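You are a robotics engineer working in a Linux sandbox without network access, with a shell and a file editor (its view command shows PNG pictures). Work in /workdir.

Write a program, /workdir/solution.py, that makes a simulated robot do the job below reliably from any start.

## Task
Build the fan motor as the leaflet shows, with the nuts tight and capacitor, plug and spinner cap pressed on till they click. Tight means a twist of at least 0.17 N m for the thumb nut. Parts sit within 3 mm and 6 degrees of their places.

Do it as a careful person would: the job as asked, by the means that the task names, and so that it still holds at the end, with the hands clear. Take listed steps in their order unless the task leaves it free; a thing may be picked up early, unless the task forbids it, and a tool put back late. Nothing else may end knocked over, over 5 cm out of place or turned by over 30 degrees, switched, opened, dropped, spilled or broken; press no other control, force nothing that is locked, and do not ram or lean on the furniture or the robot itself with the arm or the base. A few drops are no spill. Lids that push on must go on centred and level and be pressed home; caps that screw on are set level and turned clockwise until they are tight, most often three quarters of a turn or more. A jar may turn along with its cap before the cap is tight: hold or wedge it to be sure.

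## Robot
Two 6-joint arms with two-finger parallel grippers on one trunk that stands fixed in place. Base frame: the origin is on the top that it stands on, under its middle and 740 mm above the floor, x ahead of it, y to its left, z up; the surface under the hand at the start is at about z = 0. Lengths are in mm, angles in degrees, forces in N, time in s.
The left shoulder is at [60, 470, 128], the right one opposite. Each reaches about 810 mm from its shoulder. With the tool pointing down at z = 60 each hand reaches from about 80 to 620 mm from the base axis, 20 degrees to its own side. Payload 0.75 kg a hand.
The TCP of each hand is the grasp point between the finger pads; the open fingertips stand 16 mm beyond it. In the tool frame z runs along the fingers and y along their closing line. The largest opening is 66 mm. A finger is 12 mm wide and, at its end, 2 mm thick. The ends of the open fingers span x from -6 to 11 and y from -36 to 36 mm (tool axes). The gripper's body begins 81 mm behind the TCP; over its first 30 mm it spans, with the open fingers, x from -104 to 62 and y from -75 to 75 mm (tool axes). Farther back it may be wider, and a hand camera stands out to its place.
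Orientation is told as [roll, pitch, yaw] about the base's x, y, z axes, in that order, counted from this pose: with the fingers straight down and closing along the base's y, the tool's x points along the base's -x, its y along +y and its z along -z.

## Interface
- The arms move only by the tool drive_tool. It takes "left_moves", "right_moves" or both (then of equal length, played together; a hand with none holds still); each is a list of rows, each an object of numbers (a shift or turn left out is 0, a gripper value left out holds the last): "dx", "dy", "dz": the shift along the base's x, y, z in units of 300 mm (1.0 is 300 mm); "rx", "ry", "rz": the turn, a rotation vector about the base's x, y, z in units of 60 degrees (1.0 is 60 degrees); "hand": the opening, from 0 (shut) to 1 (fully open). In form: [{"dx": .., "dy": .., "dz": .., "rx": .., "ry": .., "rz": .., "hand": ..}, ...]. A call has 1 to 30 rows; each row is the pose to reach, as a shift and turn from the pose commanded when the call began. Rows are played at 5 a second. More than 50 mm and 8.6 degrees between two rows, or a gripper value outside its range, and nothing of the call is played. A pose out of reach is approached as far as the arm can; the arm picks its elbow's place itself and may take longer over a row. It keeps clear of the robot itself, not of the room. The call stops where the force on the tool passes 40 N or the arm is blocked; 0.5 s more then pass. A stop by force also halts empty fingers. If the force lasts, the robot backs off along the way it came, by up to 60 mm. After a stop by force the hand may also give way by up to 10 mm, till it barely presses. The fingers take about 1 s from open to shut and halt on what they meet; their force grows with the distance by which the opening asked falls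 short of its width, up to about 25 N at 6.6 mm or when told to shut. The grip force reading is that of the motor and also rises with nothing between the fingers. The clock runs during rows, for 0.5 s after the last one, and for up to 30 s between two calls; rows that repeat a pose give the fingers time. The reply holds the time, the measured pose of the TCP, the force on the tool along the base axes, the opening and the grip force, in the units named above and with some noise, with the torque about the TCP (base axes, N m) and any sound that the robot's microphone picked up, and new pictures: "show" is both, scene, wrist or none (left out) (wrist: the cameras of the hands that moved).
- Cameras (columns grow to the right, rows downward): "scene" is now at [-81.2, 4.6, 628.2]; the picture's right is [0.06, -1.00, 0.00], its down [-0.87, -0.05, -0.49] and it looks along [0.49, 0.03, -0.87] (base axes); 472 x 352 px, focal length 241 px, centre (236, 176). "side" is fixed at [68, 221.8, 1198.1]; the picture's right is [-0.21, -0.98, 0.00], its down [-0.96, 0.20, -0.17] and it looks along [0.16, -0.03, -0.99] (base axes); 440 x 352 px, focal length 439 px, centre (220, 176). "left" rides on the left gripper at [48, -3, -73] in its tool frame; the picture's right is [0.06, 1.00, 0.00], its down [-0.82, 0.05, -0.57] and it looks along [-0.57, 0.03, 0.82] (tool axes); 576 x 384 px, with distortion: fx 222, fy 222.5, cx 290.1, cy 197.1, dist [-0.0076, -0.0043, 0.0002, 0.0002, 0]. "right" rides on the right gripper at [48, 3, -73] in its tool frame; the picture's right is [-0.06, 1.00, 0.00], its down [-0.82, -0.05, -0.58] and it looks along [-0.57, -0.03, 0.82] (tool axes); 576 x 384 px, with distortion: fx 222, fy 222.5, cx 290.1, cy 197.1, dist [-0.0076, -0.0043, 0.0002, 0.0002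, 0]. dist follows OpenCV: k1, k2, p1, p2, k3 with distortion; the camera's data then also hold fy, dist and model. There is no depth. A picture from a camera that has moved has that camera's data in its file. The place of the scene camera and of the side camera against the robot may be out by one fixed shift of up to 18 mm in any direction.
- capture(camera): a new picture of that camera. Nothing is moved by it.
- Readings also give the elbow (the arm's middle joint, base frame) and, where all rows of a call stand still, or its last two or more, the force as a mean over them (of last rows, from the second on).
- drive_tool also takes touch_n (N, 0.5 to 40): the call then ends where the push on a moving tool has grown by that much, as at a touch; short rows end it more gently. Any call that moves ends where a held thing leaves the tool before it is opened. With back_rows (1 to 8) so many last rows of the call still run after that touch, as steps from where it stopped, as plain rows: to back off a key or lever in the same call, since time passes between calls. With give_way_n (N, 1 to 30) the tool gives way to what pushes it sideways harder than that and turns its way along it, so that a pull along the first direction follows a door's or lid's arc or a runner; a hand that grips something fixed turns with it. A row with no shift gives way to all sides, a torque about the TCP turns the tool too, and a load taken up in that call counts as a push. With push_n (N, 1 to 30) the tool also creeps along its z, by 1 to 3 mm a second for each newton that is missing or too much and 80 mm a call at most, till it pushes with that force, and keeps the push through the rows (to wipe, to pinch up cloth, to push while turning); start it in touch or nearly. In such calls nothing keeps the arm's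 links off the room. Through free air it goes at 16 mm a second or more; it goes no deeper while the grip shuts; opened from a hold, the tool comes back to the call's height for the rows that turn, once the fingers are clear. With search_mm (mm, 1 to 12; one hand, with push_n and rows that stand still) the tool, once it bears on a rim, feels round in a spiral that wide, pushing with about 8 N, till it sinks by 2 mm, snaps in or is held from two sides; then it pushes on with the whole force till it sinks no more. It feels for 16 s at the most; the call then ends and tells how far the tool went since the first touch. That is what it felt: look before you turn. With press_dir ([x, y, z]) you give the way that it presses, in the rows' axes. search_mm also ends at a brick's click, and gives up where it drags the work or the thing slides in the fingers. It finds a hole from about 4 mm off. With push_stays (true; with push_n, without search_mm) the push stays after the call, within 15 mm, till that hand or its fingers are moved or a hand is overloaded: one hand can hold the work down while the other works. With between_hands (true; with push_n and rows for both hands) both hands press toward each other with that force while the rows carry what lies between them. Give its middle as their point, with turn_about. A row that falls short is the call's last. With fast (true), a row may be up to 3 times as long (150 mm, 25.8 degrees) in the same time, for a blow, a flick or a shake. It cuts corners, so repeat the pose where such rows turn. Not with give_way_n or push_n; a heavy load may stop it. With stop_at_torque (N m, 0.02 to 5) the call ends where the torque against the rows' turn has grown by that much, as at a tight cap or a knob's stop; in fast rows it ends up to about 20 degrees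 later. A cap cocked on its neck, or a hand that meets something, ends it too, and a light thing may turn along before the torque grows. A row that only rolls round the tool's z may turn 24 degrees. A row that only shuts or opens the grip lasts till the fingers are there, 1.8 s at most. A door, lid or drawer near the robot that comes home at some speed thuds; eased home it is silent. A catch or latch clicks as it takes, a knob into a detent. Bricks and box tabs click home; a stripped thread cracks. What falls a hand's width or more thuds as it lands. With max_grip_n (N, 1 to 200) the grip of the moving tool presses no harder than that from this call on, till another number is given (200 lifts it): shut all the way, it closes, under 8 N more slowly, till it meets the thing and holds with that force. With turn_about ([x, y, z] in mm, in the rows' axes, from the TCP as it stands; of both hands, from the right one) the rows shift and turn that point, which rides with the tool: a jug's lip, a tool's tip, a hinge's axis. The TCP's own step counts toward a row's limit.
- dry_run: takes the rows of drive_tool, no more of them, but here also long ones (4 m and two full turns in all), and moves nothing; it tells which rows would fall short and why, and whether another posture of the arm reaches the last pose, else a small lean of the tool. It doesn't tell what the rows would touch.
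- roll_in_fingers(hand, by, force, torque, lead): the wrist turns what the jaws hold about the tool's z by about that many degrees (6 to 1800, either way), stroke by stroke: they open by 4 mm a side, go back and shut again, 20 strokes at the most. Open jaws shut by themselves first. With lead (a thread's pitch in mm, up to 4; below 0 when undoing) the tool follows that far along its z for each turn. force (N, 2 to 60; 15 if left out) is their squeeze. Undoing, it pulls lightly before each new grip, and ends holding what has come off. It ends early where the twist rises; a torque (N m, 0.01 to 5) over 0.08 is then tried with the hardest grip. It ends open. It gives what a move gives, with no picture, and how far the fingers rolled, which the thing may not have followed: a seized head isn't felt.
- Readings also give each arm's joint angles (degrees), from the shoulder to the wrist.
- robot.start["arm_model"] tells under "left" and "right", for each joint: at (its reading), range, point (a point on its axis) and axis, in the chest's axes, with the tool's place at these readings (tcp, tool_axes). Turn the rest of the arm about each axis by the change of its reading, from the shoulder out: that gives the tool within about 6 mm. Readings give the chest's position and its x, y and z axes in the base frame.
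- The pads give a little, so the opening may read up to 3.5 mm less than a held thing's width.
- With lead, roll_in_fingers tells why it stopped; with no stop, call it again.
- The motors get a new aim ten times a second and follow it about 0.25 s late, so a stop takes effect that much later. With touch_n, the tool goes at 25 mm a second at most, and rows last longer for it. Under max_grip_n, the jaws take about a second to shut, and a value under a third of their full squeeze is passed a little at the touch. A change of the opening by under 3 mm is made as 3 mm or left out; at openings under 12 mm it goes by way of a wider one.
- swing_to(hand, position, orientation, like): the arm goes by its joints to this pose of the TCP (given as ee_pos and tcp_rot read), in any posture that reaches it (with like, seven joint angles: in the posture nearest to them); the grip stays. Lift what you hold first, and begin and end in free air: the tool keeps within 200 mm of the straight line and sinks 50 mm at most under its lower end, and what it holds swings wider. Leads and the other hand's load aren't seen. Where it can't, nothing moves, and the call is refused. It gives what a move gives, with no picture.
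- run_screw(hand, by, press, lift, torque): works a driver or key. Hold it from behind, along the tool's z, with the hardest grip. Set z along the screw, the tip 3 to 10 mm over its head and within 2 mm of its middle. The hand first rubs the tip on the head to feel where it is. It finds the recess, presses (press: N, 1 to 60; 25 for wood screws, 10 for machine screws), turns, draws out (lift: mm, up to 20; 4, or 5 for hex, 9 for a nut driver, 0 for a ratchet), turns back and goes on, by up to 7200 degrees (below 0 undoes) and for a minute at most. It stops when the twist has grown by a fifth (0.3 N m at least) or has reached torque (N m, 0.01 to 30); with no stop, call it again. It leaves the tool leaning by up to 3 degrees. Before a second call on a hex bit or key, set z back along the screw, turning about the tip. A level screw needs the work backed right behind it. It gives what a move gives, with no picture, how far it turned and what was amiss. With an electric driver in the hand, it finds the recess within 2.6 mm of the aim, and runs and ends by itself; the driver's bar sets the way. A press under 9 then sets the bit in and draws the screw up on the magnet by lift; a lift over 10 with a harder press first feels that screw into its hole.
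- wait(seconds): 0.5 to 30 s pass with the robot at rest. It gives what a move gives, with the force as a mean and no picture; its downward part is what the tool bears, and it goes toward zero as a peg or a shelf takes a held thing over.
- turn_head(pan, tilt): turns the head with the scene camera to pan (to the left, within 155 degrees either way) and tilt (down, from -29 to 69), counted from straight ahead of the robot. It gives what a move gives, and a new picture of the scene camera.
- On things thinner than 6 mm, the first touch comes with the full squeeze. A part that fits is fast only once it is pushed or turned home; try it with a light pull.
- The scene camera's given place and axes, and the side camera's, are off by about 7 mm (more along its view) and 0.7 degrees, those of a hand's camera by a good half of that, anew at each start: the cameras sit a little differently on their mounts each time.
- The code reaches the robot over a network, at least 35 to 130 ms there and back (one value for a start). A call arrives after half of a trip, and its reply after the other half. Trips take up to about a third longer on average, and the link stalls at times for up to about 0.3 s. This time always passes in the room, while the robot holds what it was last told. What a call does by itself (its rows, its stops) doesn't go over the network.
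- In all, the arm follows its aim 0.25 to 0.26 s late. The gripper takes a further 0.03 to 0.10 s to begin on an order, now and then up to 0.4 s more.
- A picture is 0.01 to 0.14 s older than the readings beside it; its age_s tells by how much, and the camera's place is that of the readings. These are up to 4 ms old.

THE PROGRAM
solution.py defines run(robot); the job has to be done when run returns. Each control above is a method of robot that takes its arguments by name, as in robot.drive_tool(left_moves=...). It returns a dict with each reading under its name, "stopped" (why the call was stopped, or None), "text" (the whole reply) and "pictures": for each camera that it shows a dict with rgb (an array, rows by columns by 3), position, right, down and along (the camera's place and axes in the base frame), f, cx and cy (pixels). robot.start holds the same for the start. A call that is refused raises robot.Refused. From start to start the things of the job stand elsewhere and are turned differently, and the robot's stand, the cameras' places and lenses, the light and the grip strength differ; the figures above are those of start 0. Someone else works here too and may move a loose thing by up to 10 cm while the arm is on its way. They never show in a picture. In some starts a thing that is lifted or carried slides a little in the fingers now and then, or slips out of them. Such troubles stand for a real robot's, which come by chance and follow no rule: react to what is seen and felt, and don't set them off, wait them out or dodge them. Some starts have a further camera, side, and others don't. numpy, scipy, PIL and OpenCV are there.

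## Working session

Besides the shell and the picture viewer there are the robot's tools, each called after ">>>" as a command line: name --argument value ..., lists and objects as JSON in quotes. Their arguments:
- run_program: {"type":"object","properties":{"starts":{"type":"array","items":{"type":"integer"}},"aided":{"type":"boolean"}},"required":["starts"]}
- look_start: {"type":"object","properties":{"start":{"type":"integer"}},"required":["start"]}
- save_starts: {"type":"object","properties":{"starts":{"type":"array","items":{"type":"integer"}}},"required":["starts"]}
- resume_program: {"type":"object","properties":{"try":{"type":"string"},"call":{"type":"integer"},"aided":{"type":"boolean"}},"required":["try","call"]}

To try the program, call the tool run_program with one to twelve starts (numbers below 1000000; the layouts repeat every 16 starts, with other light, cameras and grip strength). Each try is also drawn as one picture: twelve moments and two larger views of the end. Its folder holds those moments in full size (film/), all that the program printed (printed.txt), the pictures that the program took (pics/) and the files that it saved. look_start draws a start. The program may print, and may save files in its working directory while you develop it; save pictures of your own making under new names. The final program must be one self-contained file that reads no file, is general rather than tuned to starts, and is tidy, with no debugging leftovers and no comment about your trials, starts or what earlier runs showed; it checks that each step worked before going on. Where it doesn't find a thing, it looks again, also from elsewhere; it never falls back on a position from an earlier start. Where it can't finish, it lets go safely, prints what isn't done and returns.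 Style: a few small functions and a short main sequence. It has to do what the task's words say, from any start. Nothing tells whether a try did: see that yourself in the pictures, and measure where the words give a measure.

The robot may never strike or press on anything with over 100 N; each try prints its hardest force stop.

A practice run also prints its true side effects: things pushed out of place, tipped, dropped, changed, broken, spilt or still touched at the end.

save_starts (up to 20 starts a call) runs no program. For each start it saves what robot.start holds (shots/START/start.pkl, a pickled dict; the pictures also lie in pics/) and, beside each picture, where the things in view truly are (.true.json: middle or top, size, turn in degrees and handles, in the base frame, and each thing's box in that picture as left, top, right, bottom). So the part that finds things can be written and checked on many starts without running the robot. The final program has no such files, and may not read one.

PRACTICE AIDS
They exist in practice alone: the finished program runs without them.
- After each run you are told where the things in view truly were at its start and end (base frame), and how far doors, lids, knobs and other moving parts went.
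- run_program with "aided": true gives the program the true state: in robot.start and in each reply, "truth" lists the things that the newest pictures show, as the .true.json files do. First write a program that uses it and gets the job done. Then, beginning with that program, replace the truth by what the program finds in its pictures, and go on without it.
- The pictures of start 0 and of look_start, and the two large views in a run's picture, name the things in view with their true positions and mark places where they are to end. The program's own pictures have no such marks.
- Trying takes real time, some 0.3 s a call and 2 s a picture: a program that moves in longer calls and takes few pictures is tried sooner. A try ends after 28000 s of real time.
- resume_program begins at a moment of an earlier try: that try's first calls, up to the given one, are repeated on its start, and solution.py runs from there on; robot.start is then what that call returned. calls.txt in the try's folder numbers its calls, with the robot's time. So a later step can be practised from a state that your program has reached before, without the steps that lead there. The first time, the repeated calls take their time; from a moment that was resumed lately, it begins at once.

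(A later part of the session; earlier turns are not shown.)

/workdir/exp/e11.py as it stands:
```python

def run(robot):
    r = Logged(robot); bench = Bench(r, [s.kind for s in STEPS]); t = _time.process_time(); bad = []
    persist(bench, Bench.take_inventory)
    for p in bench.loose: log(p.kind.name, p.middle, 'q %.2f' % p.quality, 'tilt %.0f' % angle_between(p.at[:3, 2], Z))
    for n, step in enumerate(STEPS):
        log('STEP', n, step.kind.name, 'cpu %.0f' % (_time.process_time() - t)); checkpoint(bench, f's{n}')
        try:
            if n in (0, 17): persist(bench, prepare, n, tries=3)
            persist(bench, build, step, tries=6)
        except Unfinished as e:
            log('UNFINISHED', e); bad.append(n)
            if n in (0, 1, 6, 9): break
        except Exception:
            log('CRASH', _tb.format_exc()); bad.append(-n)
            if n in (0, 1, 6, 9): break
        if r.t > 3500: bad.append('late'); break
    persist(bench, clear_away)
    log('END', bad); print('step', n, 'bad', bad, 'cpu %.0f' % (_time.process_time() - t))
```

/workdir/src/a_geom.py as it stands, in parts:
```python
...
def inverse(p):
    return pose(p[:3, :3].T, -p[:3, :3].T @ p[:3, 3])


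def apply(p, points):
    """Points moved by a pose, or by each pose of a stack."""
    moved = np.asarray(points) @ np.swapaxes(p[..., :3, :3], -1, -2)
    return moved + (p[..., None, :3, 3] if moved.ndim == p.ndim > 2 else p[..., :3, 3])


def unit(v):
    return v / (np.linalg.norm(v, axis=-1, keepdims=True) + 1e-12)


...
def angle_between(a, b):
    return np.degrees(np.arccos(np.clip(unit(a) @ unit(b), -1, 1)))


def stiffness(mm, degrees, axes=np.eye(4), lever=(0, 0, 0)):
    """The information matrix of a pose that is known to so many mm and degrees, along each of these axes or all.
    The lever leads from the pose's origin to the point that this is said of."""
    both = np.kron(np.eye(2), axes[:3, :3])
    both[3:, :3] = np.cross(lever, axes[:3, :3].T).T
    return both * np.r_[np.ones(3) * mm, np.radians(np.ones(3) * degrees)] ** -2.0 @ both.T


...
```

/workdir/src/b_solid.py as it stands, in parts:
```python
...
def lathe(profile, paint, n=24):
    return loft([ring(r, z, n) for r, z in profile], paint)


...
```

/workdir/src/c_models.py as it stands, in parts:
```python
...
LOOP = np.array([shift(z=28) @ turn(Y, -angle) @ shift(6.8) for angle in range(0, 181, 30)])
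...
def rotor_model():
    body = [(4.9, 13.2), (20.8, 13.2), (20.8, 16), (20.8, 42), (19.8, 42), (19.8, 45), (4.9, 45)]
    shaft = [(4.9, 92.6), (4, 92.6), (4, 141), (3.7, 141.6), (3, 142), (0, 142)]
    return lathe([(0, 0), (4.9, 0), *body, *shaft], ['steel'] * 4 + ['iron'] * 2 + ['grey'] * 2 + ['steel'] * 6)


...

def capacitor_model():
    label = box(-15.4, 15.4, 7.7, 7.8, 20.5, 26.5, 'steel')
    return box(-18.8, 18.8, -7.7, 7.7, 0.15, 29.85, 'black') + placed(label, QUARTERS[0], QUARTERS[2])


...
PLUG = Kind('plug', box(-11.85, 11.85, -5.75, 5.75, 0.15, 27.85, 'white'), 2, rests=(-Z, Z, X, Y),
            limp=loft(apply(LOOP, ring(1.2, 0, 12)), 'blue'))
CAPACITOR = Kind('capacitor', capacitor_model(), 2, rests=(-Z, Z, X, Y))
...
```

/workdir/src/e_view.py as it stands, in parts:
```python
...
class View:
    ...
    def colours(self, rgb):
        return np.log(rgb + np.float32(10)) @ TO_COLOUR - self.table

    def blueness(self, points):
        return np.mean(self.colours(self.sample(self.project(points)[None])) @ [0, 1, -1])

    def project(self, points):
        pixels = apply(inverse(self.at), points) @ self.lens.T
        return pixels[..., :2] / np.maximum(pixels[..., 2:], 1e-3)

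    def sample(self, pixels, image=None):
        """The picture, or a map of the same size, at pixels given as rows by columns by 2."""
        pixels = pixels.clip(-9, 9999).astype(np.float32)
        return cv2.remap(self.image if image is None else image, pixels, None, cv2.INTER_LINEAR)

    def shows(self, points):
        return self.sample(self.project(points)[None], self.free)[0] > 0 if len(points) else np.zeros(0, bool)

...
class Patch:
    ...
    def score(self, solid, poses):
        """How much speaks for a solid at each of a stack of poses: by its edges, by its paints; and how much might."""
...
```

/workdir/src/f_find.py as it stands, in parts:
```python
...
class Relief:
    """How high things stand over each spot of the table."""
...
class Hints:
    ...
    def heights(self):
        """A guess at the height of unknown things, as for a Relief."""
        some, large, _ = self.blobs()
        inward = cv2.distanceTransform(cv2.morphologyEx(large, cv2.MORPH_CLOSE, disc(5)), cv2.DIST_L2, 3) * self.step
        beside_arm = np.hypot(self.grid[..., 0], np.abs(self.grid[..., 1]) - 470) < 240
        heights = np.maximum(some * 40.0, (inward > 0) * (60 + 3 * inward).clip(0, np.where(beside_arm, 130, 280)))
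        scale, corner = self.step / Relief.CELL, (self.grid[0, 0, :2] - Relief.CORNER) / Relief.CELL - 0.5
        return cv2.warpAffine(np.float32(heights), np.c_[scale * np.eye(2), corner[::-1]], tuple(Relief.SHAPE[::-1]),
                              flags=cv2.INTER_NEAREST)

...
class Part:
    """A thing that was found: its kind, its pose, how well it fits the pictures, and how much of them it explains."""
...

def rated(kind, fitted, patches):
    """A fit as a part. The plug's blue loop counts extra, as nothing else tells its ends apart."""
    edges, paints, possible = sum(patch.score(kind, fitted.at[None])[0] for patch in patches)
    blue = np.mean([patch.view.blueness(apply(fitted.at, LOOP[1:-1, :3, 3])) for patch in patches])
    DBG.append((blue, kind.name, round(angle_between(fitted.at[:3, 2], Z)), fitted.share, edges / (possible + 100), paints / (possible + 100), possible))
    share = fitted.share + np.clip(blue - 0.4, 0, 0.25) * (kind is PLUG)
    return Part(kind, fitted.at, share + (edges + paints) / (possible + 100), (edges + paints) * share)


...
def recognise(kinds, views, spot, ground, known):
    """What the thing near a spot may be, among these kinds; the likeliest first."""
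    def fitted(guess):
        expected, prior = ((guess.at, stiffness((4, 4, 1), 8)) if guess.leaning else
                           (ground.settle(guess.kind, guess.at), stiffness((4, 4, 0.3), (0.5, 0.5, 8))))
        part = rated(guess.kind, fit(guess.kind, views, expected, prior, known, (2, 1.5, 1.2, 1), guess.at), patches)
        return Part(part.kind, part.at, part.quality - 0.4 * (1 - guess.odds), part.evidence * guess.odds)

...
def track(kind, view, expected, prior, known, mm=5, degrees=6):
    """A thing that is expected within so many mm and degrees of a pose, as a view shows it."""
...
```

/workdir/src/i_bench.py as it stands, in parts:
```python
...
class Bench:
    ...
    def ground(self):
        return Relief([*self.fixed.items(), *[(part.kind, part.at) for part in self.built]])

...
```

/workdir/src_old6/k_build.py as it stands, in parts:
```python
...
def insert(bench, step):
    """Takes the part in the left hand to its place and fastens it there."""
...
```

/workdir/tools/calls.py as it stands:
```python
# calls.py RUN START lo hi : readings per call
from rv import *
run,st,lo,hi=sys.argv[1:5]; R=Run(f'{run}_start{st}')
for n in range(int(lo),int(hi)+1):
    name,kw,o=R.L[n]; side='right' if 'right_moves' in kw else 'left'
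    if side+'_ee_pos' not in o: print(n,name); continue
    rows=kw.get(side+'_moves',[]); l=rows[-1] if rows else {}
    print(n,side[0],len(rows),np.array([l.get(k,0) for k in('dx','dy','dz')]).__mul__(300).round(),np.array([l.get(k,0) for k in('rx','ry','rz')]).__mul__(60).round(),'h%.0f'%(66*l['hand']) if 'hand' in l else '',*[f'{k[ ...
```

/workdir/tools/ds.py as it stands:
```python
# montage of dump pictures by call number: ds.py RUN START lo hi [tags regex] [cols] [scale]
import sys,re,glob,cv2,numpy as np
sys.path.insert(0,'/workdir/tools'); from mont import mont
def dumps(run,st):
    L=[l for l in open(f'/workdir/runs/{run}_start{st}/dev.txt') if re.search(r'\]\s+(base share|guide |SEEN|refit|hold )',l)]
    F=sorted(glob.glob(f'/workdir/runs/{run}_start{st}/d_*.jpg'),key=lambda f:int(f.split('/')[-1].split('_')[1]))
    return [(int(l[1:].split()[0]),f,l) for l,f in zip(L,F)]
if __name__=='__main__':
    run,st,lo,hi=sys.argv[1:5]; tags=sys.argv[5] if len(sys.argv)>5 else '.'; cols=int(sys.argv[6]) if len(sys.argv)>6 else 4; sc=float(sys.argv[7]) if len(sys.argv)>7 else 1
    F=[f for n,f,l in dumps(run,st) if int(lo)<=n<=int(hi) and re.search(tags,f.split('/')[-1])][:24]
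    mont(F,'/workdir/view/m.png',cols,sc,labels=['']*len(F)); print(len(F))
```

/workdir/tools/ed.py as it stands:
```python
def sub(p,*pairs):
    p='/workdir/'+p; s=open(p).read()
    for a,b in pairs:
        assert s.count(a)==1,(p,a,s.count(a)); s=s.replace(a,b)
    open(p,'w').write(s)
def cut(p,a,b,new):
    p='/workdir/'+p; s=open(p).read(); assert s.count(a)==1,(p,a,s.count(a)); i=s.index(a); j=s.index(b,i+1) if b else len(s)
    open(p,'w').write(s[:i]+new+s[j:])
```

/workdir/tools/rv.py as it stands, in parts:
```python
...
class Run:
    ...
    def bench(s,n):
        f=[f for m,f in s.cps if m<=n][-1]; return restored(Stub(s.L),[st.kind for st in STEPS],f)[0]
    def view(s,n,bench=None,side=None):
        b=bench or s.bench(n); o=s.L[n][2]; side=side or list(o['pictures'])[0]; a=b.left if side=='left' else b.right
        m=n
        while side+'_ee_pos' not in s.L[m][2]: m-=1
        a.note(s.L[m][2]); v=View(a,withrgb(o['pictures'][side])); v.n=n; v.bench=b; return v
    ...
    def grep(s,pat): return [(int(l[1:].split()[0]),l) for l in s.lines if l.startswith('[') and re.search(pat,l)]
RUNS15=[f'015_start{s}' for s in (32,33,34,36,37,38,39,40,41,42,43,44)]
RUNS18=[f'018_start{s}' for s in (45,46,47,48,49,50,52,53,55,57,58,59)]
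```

```bash
cd /workdir; for s in 57 58 50; do echo == $s; awk '/STEP 15/{f=1} /STEP 16/{f=0} f' runs/018_start$s/dev.txt | grep -E "refit|MISHAP|SEEN|pressed|TAMP| IN$|plan cap|put cap" | sed -E 's/ +/ /g; s/\[([0-9]+) [0-9]+s\]/\1/; s/capacitor/c/; s/cost [0-9.]+//' | cut -c1-82 | tr '\n' '|' | cut -c1-2600; echo; done; python3 tools/ds.py 018 58 1400 1720 "refit" 8 0.5
```

```text
== 57
1167 plan c [ 203.48 -170.97 20.53] move right  lean 52 width 38 tool tilt 38|1171 refit c q 0.80 [0.63 0.58] [-0.57 1.62 -0.85 0.43 0.16 0.07]|1180 put c  at [218. -54. 11.85] axis [0. 0. 1.]|1187 refit c q 0.49 [0.29 0.38] [ 0.74 -0.33 2.04 0.12 0.26 0.01]|1187 plan c [219.17 -53.07 28.89] direct left  lean 8 width 38 tool tilt 8|1191 refit c q 0.73 [0.67 0.67] [ 0.48 0.6 -1.95 -0.01 -0.77 -0.42]|1251 PECK c (2, 0) height 6.8 IN|1253 pressed 14 short by 20.0 push -0.9 None|1255 pressed 22 short by 18.7 push 4.8 None|1257 SEEN c released at 6.7 [0.83 0.84 0.79] [ 0.4 -2.17 0.04 0.95 0.19 0.02] OFF |1266 pressed 22 short by -4.9 push -0.3 None|1268 pressed 30 short by -1.3 push -1.7 None|1268 TAMPED -11.3|1270 SEEN c released at -11.3 [0.66 0.55 0.63] [ 1.37 -1.5 -0.09 3.38 2.64 -0.11] |1270 MISHAP the c does not sit in its place [321.38 40.13 38.97]|1277 MISHAP the hand met something on its way None|1277 plan c [321.38 40.13 38.97] direct left  lean 8 width 38 tool tilt 11|1279 refit c q 0.69 [0.55 0.67] [-2.82 2.47 0.79 -4.82 3.45 0.49]|1280 refit c q 0.67 [0.49 0.51] [ 1.95 -0.76 0.8 -5.8 -1.45 -0.51]|1285 MISHAP the fingers missed the c [321.04 44.59 40.43]|1304 plan c [377.68 -1.89 7.93] move left  lean 90 width 30 tool tilt 0|1306 refit c q 0.76 [0.56 0.54] [ 0.06 -0.94 -0.42 0.46 0.02 0.6 ]|1311 put c  at [225.5 -66.99 19.8 ] axis [-0.5 0.87 0. ]|1318 refit c q 0.82 [0.76 0.71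] [ 0.11 0.14 0.5 -0.34 0.2 -0.44]|1318 plan c [218.4 -53.68 20.25] move right  lean 52 width 38 tool tilt 38|1322 refit c q 0.92 [0.69 0.72] [-1.8 2.06 0.57 0.24 -0.02 0.15]|1327 put c  at [218. -54. 11.85] axis [-0. -0. 1.]|1334 refit c q 0.44 [0.4 0.42] [ 0.84 -0.75 2.14 -0.26 -0.15 5.39]|1334 plan c [218.81 -54.81 28.99] direct left  lean 8 width 38 tool tilt 7|1338 refit c q 0.77 [0.6 0.65] [-0.24 1.27 -2.07 0.02 -0.67 -5.29]|1415 MISHAP the c would not go in None|1415 put c  at [152. 90. -0.15] axis [-0. 0. 1.]|1422 refit c q 0.85 [0.81 0.81] [ 0.68 6.36 0.24 1.13 0.04 -0.28]|1422 plan c [152.71 96.22 15.09] direct left  lean 8 width 38 tool tilt 9|1423 refit c q 0.60 [0.58 0.56] [-0.02 -0.53 -0.19 -0.25 -0.05 0.33]|1478 PECK c (0, 0) height 6.9 IN|1480 pressed 14 short by 18.5 push 4.3 None|1482 pressed 22 short by 18.1 push 24.8 None|1484 SEEN c released at 6.1 [0.52 0.34 0.48] [-0.54 1.16 0.28 -0.17 0.39 0.15] sit|1489 pressed 22 short by 7.5 push -0.4 None|1491 pressed 30 short by 2.0 push 10.0 None|1491 TAMPED -8.0|1493 SEEN c released at -8.0 [0.51] [ 0.93 0.92 -0.12 -1.84 -0.48 -0.12] sits TRUE|1493 MISHAP the c does not sit in its place [320.14 43.91 38.97]|1493

== 58
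1498 plan c [ 163.25 -202.04 12.61] move right  lean 90 width 38 tool tilt 20|1502 refit c q 0.86 [0.69 0.67] [ 0.77 1.39 0.33 -0.67 0.85 0.85]|1508 put c  at [140.99 -64.5 7.8 ] axis [-0.87 -0.5 0. ]|1515 refit c q 0.84 [0.75 0.74] [ 0.12 0.25 -0.75 -0.83 1.29 -1.02]|1515 plan c [127.6 -71.67 7.45] move right  lean 38 width 38 tool tilt 51|1517 refit c q 0.90 [0.84 0.83] [-1.64 -1.88 2.05 0.45 -0.67 -0.59]|1521 put c  at [128. -72. -0.15] axis [ 0. -0. 1.]|1528 refit c q 0.87 [0.73 0.75] [ 0.65 1.75 -1.12 -1.27 0.71 0.3 ]|1528 plan c [128.61 -69.9 13.72] direct left  lean 0 width 38 tool tilt 1|1533 refit c q 0.47 [0.48 0.54] [-0.24 0.12 1.67 0.53 -0.27 -0.07]|1533 MISHAP the c lies the other way round None|1533 plan c [128.24 -70.02 15.29] move right  lean 128 width 38 tool tilt 52|1538 refit c q 0.62 [0.86 0.89] [ 0.81 1.68 0.05 0.99 -0.35 -0.92]|1538 MISHAP the c lies the other way round None|1538 plan c [129.37 -67.84 15.03] direct left  lean 0 width 38 tool tilt 0|1543 refit c q 0.50 [0.44 0.51] [-1.11 -1.97 0.44 0.31 -0.25 1.52]|1613 MISHAP the c would not go in None|1613 put c  at [158. 144. -0.15] axis [-0. -0. 1.]|1620 refit c q 0.63 [0.59 0.51] [-0.03 1.41 0.16 0.54 0.32 -0.1 ]|1620 plan c [158.21 144.8 15. ] direct left  lean 0 width 38 tool tilt 1|1621 refit c q 0.56 [0.49 0.58] [-0.18 0.4 0.05 0.41 0.23 -0.28]|1694 MISHAP the c would not go in None|1694 put c  at [158. 144. -0.15] axis [-0. 0. 1.]|1701 refit c q 0.94 [0.84 0.84] [0.28 7.17 0.59 0.91 0.07 0.49]|1701 plan c [158.94 150.52 15.44] direct left  lean 0 width 38 tool tilt 1|1702 refit c q 0.47 [0.45 0.53] [ 0.36 -0.89 -0.09 0.31 -0.06 -0.3 ]|1702 MISHAP the c lies the other way round None|1702 plan c [159.28 149.31 15.16] move left  lean 142 width 38 tool tilt 39|1703 refit c q 0.73 [0.77 0.78] [-0.11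 1.33 0.36 -0.24 -0.1 -0.11]|1703 MISHAP the c lies the other way round None|

== 50
1522 plan c [ 141.54 -200.45 16.32] move right  lean 52 width 38 tool tilt 44|1526 refit c q 0.76 [0.61 0.55] [ 0.9 -1.3 -3.25 7.83 0. -0.63]|1535 put c  at [110. -6. -0.15] axis [0. 0. 1.]|1542 refit c q 0.89 [0.67 0.71] [-0.15 0. -0.34 1.25 0.58 -2.42]|1542 plan c [109.65 -5.74 14.51] direct left  lean 8 width 38 tool tilt 9|1546 refit c q 0.62 [0.59 0.59] [ 0.45 0.82 0.31 -0.51 -0.3 1.17]|1596 MISHAP the c would not go in None|1596 put c  at [272. 246. -0.15] axis [0. 0. 1.]|1603 refit c q 0.85 [0.92 0.92] [ 3.43 -6.5 -0.56 0.78 0.45 0.51]|1603 MISHAP the c lies the other way round None|1603 plan c [276.69 237.55 14.26] move left  lean 135 width 16 tool tilt 45|1607 refit c q 0.67 [0.69 0.69] [-0.35 0.74 1.73 0.58 0.06 -0.5 ]|1615 put c  at [229.01 274.5 18.8 ] axis [0.87 0.5 0. ]|1622 refit c q 0.91 [0.91 0.94] [ 0.65 0.17 -0.25 0.48 0.19 -1.23]|1622 plan c [243.79 282.9 18.57] move left  lean 45 width 16 tool tilt 45|1624 refit c q 0.74 [0.73 0.74] [-0.04 -1.16 1.23 -0.25 -0.55 -0.38]|1628 put c  at [254. 288. -0.15] axis [0. 0. 1.]|1635 refit c q 0.91 [0.86 0.86] [-0.23 -0.13 0.37 0.3 -0.02 -2.08]|1635 plan c [255.61 287.67 15.22] direct left  lean 0 width 38 tool tilt 0|1637 refit c q 0.55 [0.59 0.65] [ 0.45 -1.12 0.03 0.08 0.06 0.37]|1637 MISHAP the c lies the other way round None|1637 plan c [256.03 286.6 15.29] move left  lean 142 width 16 tool tilt 37|1639 refit c q 0.98 [1.01 1.01] [-0.4 -0.89 -0.45 0.32 -0.34 -0.05]|1645 put c  at [247.01 286.5 18.8 ] axis [0.87 0.5 0. ]|1652 refit c q 0.98 [1. 0.99] [ 0.87 0.35 0.06 0.21 -0.19 -0.1 ]|1652 plan c [262.33 293.48 18.93] move left  lean 52 width 16 tool tilt 37|1654 refit c q 0.90 [0.88 0.91] [-0.65 -1.59 -0.43 -0.03 -0.74 -0.27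]|1660 put c  at [278. 300. -0.15] axis [0. 0. 1.]|1667 refit c q 0.81 [0.74 0.81] [-2.98 -2.21 0.02 0.26 -0.43 -0.72]|1667 plan c [275.82 297.2 14.87] direct left  lean 0 width 38 tool tilt 0|1669 refit c q 0.85 [0.73 0.74] [-0.35 -1.61 0.91 -0.35 -0.23 -0.25]|1712 PECK c (-0.5, -0.8) height 6.1 IN|1714 pressed 14 short by 11.4 push -5.6 snap|1716 SEEN c released at -0.4 [0.75] [-0.09 1.48 0.4 2.46 0.52 -0.17] sits TRUE [ 0|

18
```

View /workdir/view/m.png

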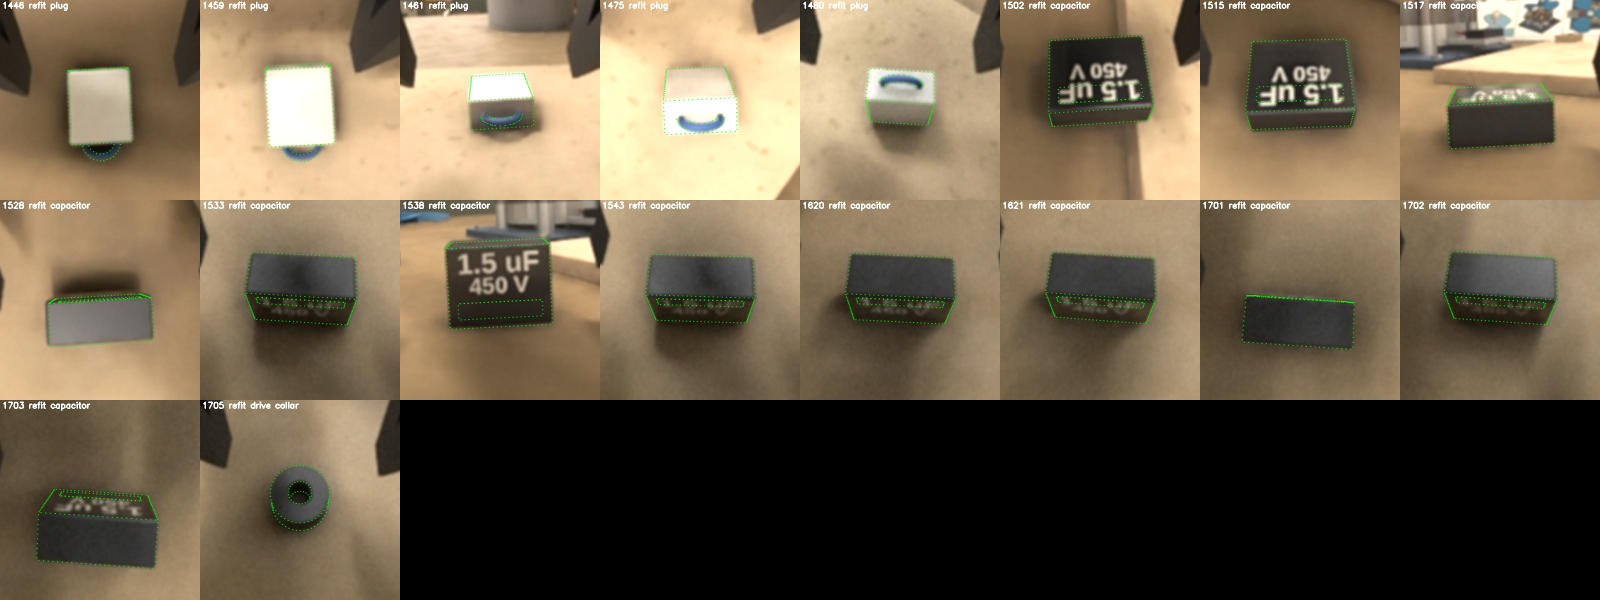

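```bash
cd /workdir; for d in runs/018_start* runs/015_start*; do grep -E "pressed|PECK (plug|capacitor|spinner cap).* IN$" $d/dev.txt | grep -v "pressed 6" | sed -E 's/ +/ /g; s/\[([0-9]+) [0-9]+s\]//; s/PECK//; s/\(.*\)//; s/ short by / /; s/pressed//; s/None/-/; s/height//; s/ push /\//' | tr '\n' ';' | cut -c1-330 | sed "s/^/${d:14} /"; echo; done | grep -v '^$' | grep IN; python3 tools/calls.py 018 57 1251 1255 | cut -c1-170
```

```text
45   plug   5.4 IN;  14 14.8/-8.4 -;  22 11.3/-0.4 snap;  capacitor   5.4 IN;  14 10.7/-3.1 snap;
48   plug   5.2 IN;  14 12.3/-7.4 -;  22 10.4/4.8 snap;  capacitor   6.6 IN;  14 12.2/-8.7 -;  22 10.5/21.1 snap;  spinner cap   6.3 IN;  14 12.9/10.4 -;  22 12.4/14.3 snap;
49   capacitor   6.5 IN;  14 10.6/-7.2 snap;
50   plug   5.6 IN;  14 11.4/-0.3 snap;  capacitor   6.1 IN;  14 11.4/-5.6 snap;
52   plug   5.4 IN;  14 10.9/-2.5 snap;  capacitor   6.7 IN;  14 10.6/-7.3 snap;  spinner cap   6.4 IN;  14 12.0/9.8 snap;
53   plug   5.1 IN;  14 12.7/-1.1 -;  22 10.5/4.9 snap;  capacitor   5.9 IN;  14 14.3/1.2 -;  22 9.8/1.3 snap;
55   plug   5.7 IN;  14 10.9/2.5 snap;  capacitor   6.9 IN;  14 10.3/-6.1 snap;  spinner cap   4.5 IN;  14 12.5/9.4 -;  22 11.6/15.1 snap;
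57   plug   6.2 IN;  14 13.2/-8.3 snap;  capacitor   6.8 IN;  14 20.0/-0.9 -;  22 18.7/4.8 -;  22 -4.9/-0.3 -;  30 -1.3/-1.7 -;  capacitor   6.9 IN;  14 18.5/4.3 -;  22 18.1/24.8 -;  22 7.5/-0.4 -;  30 2.0/10.0 -;  capacitor   2.0 IN;  14 13.6/-0.3 -;  22 9.9/19.4 -;  22 7.8/6.3 -;  30 7.8/9.5 -;  22 28.8/5.6 -;  30 28.0/3.6 -;  22
58   plug   5.0 IN;  14 11.6/-4.3 snap;
59   plug   6.5 IN;  14 13.2/-7.4 snap;  capacitor   6.3 IN;  14 10.2/-0.7 snap;  spinner cap   5.3 IN;  14 12.0/11.0 -;  22 11.1/19.1 snap;
32   plug   2.0 IN;  14 12.2/3.2 snap;  capacitor   3.3 IN;  14 9.9/3.4 snap;
36   plug   4.3 IN;  14 12.5/2.9 -;  22 7.3/3.0 snap;  capacitor   1.1 IN;  14 9.5/-0.6 snap;  spinner cap   0.6 IN;
39   plug   4.3 IN;  14 16.5/-0.4 -;  22 15.7/3.8 -;  22 21.1/2.9 -;  30 16.9/24.4 -;  22 -1.2/4.7 -;  30 0.2/-1.9 -;  22 0.1/1.9 -;  30 0.2/-1.4 -;  22 0.2/1.7 -;  30 -0.3/1.3 -;
41   capacitor   2.8 IN;  14 10.1/2.7 snap;  spinner cap   6.3 IN;  14 12.2/-5.5 snap;
42   plug   3.6 IN;  14 11.2/5.4 snap;  capacitor   0.8 IN;  14 9.7/0.2 snap;  spinner cap   -0.2 IN;  14 13.6/-0.8 -;  22 10.5/2.8 -;  22 10.4/8.4 -;  30 10.2/10.1 -;
43   plug   4.3 IN;  14 13.4/0.6 -;  22 9.2/2.6 snap;  capacitor   2.1 IN;  14 9.3/0.5 snap;  spinner cap   -5.3 IN;  14 0.3/1.0 -;  22 -0.2/0.5 -;
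1251 l 7 [ -0.  -0. -10.] [1. 0. 0.]  -> [321.3, 40.5, 62.2] [ -0.  24. -92.] F [-0. -2.  6.] T 0.01 gap 36.7   
1252 l 1 [-0. -2.  7.] [-1. -0.  0.]  -> [321.3, 40.5, 62.2] [ -0.  24. -91.] F [ 0. -1.  4.] T 0.01 gap 36.7   
1253 l 12 [ -1.   0. -22.] [ 0.  0. -0.]  touch=14 -> [321.1, 40.0, 63.4] [  0.  24. -91.] F [-2.  6. -1.] T -0.04 gap 36.7 the force on the tool changed by as mu  
1254 l 1 [ -1.   1. -15.] [ 1.  1. -0.]  -> [321.0, 39.5, 63.6] [ -1.  24. -92.] F [-1.  6.  8.] T 0.01 gap 36.7   
1255 l 14 [ -0.   1. -24.] [ 1.  1. -1.]  touch=22 -> [321.7, 39.1, 62.1] [ -1.  24. -93.] F [ 4. -7.  5.] T 0.03 gap 37.1 the force on the tool changed by as mu  
```

```bash
cd /workdir; grep -B1 -h "other way round" runs/018_start*/dev.txt runs/015_start*/dev.txt | grep refit | grep -v capacitor | sed -E 's/ +/ /g' | cut -c1-70; python3 - <<'E'
import sys; sys.path.insert(0,'tools')
from ed import *
sub('src/c_models.py',
("""    body = [(4.9, 13.2), (20.8, 13.2), (20.8, 16), (20.8, 42), (19.8, 42), (19.8, 45), (4.9, 45)]
    shaft = [(4.9, 92.6), (4, 92.6), (4, 141), (3.7, 141.6), (3, 142), (0, 142)]
    return lathe([(0, 0), (4.9, 0), *body, *shaft], ['steel'] * 4 + ['iron'] * 2 + ['grey'] * 2 + ['steel'] * 6)""",
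"""    body = [(5, 13), (19.15, 13), (19.15, 16), (20.6, 16), (20.6, 43), (19.15, 43), (19.15, 46), (5, 46)]
    shaft = [(5, 92.6), (4, 92.6), (4, 141), (3.7, 141.6), (3, 142), (0, 142)]
    return lathe([(0, 0), (5, 0), *body, *shaft], ['steel'] * 4 + ['iron'] * 3 + ['grey'] * 2 + ['steel'] * 6)"""))
cut('src/e_view.py','    def blueness(self, points):','    def project(','''    def mean_colour(self, points):
        return self.colours(self.sample(self.project(points)[None])[0]).mean(axis=0)

''')
cut('src/f_find.py','def rated(kind, fitted, patches):','Guess = ','''def marking(kind, at, view):
    """What a view adds to a pose by the mark that alone tells a part's ends apart: the plug's blue loop, or the
    lettering on the capacitor's upper half."""
    if kind is PLUG:
        return np.clip(view.mean_colour(apply(at, LOOP[1:-1, :3, 3])) @ [0, 1, -1] - 0.4, 0, 0.25)
    eye = apply(inverse(at), view.at[:3, 3]) - kind.middle
    line = np.mgrid[-14:15:2, :1, -2:3:2].reshape(3, -1).T + 7.8 * np.sign(eye) * Y
    upper, lower = (apply(at, line + height * Z) for height in (23.5, 6.5))
    if kind is not CAPACITOR or abs(unit(eye)[1]) < 0.3 or not view.shows(np.r_[upper, lower]).all():
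        return 0
    return np.clip((view.mean_colour(upper) - view.mean_colour(lower))[0] / 4, -0.15, 0.1)


def rated(kind, fitted, patches):
    """A fit as a part."""
    edges, paints, possible = sum(patch.score(kind, fitted.at[None])[0] for patch in patches)
    share = fitted.share + np.mean([marking(kind, fitted.at, patch.view) for patch in patches])
    return Part(kind, fitted.at, share + (edges + paints) / (possible + 100), (edges + paints) * share)


''')
sub('src/f_find.py',
("""        scale, corner = self.step / Relief.CELL,""","""        heights[:, [0, -1]] = 180
        scale, corner = self.step / Relief.CELL,"""),
("flags=cv2.INTER_NEAREST)","flags=cv2.INTER_NEAREST, borderMode=cv2.BORDER_REPLICATE)"),
('"""A guess at the height of unknown things, as for a Relief."""','"""A guess at the height of unknown things, as for a Relief. Beyond both sides anything may stand."""'))
E
bash tools/mk.sh exp/e11.py; cat > tools/u9.py <<'E'
from rv import *
from ds import dumps
# capacitor refits: quality of the logged pose and of its twins, with the label cue
for run in RUNS18:
    R=Run(run); out=[]
    for n,l in R.grep('refit capacitor')[:7]:
        b=R.bench(n); v=R.view(n,b); tip=apply(v.tool,[3,0,50.]); ground=b.ground()
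        P=recognise((CAPACITOR,),[v],tip*[1,1,0],ground,[])
        if not P: out.append(f'{n} none'); continue
        p=P[0]; T=[track(CAPACITOR,v,p.at@t,stiffness((3,3,.5),(.5,.5,6),lever=p.at[:3,:3]@CAPACITOR.middle),[]) for t in [np.eye(4),*CAPACITOR.twins]]
        out.append(f"{n} t{angle_between(p.at[:3,2],Z):.0f} m{marking(CAPACITOR,T[0].at,v):.2f} q{T[0].quality:.2f} {T[0].quality-max(t.quality for t in T[1:]):+.2f}")
    print(run[-2:],' | '.join(out),flush=True)
E
time python3 tools/u9.py
```

```text
[1056 2203s] refit thumb nut q 0.61 [0.74 0.72] [ 0.41 -0.8 0.44 -0.12
[205 652s] refit red pole q 0.69 [0.6 0.75 0.66] [-0.18 -0.36 -0.27 0.
[852 2100s] refit plug q 0.95 [1.35 1.33] [-0.37 0.4 0.23 0.17 -0.27 -
45 1302 t90 m0.10 q1.00 +0.44 | 1314 t90 m0.10 q1.12 +0.42 | 1315 t89 m0.10 q0.96 +0.36 | 1336 t89 m0.10 q0.88 +0.35 | 1351 t1 m0.10 q0.95 +0.19 | 1353 t0 m0.10 q0.90 +0.24
46 
47 
48 783 t91 m-0.12 q0.69 -0.27 | 794 t0 m0.10 q0.59 +0.32 | 798 t169 m0.00 q1.02 +0.02
49 1101 t90 m-0.02 q0.86 +0.11 | 1115 t71 m0.00 q0.77 +0.18 | 1120 t0 m0.00 q0.78 +0.05
50 1526 t84 m0.10 q0.79 +0.40 | 1542 t1 m0.10 q1.02 +0.46 | 1546 t171 m0.00 q0.99 +0.02 | 1603 t1 m0.00 q0.92 -0.01 | 1607 t180 m0.00 q0.75 +0.06 | 1622 t90 m0.00 q0.92 +0.03 | 1624 t89 m0.00 q0.70 -0.05
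52 1065 t90 m0.10 q1.00 +0.39 | 1077 t0 m0.10 q0.74 +0.43 | 1081 t16 m0.00 q1.07 +0.02
53 1397 t90 m-0.08 q0.50 -0.09 | 1408 t91 m0.10 q0.98 +0.44 | 1409 t89 m0.10 q0.96 +0.36 | 1422 t0 m0.10 q0.55 +0.28 | 1423 t156 m0.00 q0.85 -0.05
55 973 t89 m0.10 q0.81 +0.32 | 989 t89 m0.10 q0.91 +0.38 | 991 t90 m0.10 q0.97 +0.22 | 1005 t0 m0.10 q0.95 +0.28 | 1006 t161 m0.00 q0.99 -0.10
57 1171 t90 m0.10 q0.88 +0.39 | 1187 t90 m0.00 q0.42 +0.02 | 1191 t1 m0.00 q0.90 +0.08 | 1279 t1 m0.00 q0.98 +0.03 | 1280 t1 m0.00 q0.91 +0.12 | 1306 t90 m0.10 q0.86 +0.46 | 1318 t90 m-0.09 q0.71 -0.08
58 1502 t91 m0.10 q0.82 +0.39 | 1515 t90 m0.10 q1.03 +0.44 | 1517 t90 m0.00 q0.92 +0.05 | 1528 t1 m0.00 q0.91 +0.08 | 1533 t24 m0.00 q0.79 -0.04 | 1538 t1 m0.10 q0.99 +0.47 | 1543 t0 m0.10 q0.68 +0.24
59 954 t89 m0.02 q0.73 +0.15 | 965 t89 m-0.03 q0.74 +0.02 | 966 t90 m0.10 q0.99 +0.28 | 978 t1 m0.10 q1.03 +0.35 | 979 t19 m0.00 q0.85 +0.00
real	0m32.808s
user	0m32.232s
sys	0m0.500s
```

```bash
cd /workdir; ls src exp tools; wc -l src/*.py; cat tools/mk.sh; cat exp/e11.py
```

```text
exp:
dry7.py
e1.py
e10.py
e11.py
e12.py
e13.py
e2.py
e3.py
e4.py
e5.py
e6.py
e7.py
e8.py
e9.py
lib0.py

src:
a_geom.py
b_solid.py
c_models.py
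d_arm.py
e_view.py
f_find.py
g_calibrate.py
h_plan.py
i_bench.py
j_handle.py
k_build.py
l_finish.py

tools:
an1.py
an2.py
an3.py
an4.py
brief.py
cal0.py
cal1.py
cal2.py
cal3.py
calls.py
det1.py
det2.py
dev.py
devlog.py
dm.py
dry.py
ds.py
ed.py
f1.py
f2.py
f3.py
f4.py
f_arm.py
f_base.py
f_base2.py
f_base3.py
f_base4.py
f_fing.py
fake.py
gt.py
hb.py
hs.py
hs2.py
ins.sh
inv.py
invall.sh
ip.py
jf.py
jf2.py
jf3.py
kin.py
logs.py
lost.py
m_base.py
m_board.py
m_board2.py
m_board3.py
m_fing.py
m_parts.py
m_pole.py
mk.sh
mont.py
nutyaw.py
occ.py
paint.py
pecks.py
pf.py
ph.py
pl.py
plall.sh
pv.py
q1.py
q2.py
q3.py
q4.py
rp.py
rv.py
shots.py
show.py
sl.sh
sv.py
t1.py
t2.py
t3.py
t4.py
t5.py
t6.py
t7.py
t8.py
t9.py
tcal.py
trims.py
u1.py
u2.py
u3.py
u4.py
u5.py
u6.py
u7.py
u8.py
u9.py
vis0.py
   105 src/a_geom.py
   186 src/b_solid.py
   146 src/c_models.py
   187 src/d_arm.py
   245 src/e_view.py
   253 src/f_find.py
    68 src/g_calibrate.py
   163 src/h_plan.py
   178 src/i_bench.py
   206 src/j_handle.py
   127 src/k_build.py
   197 src/l_finish.py
  2061 total
#!/bin/bash
# usage: mk.sh exp/e4.py
cd /workdir; cat src/*.py tools/devlog.py $1 > solution.py

def run(robot):
    r = Logged(robot); bench = Bench(r, [s.kind for s in STEPS]); t = _time.process_time(); bad = []
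    persist(bench, Bench.take_inventory)
    for p in bench.loose: log(p.kind.name, p.middle, 'q %.2f' % p.quality, 'tilt %.0f' % angle_between(p.at[:3, 2], Z))
    for n, step in enumerate(STEPS):
        log('STEP', n, step.kind.name, 'cpu %.0f' % (_time.process_time() - t)); checkpoint(bench, f's{n}')
        try:
            if n in (0, 17): persist(bench, prepare, n, tries=3)
            persist(bench, build, step, tries=6)
        except Unfinished as e:
            log('UNFINISHED', e); bad.append(n)
            if n in (0, 1, 6, 9): break
        except Exception:
            log('CRASH', _tb.format_exc()); bad.append(-n)
            if n in (0, 1, 6, 9): break
        if r.t > 3500: bad.append('late'); break
    persist(bench, clear_away)
    log('END', bad); print('step', n, 'bad', bad, 'cpu %.0f' % (_time.process_time() - t))
```

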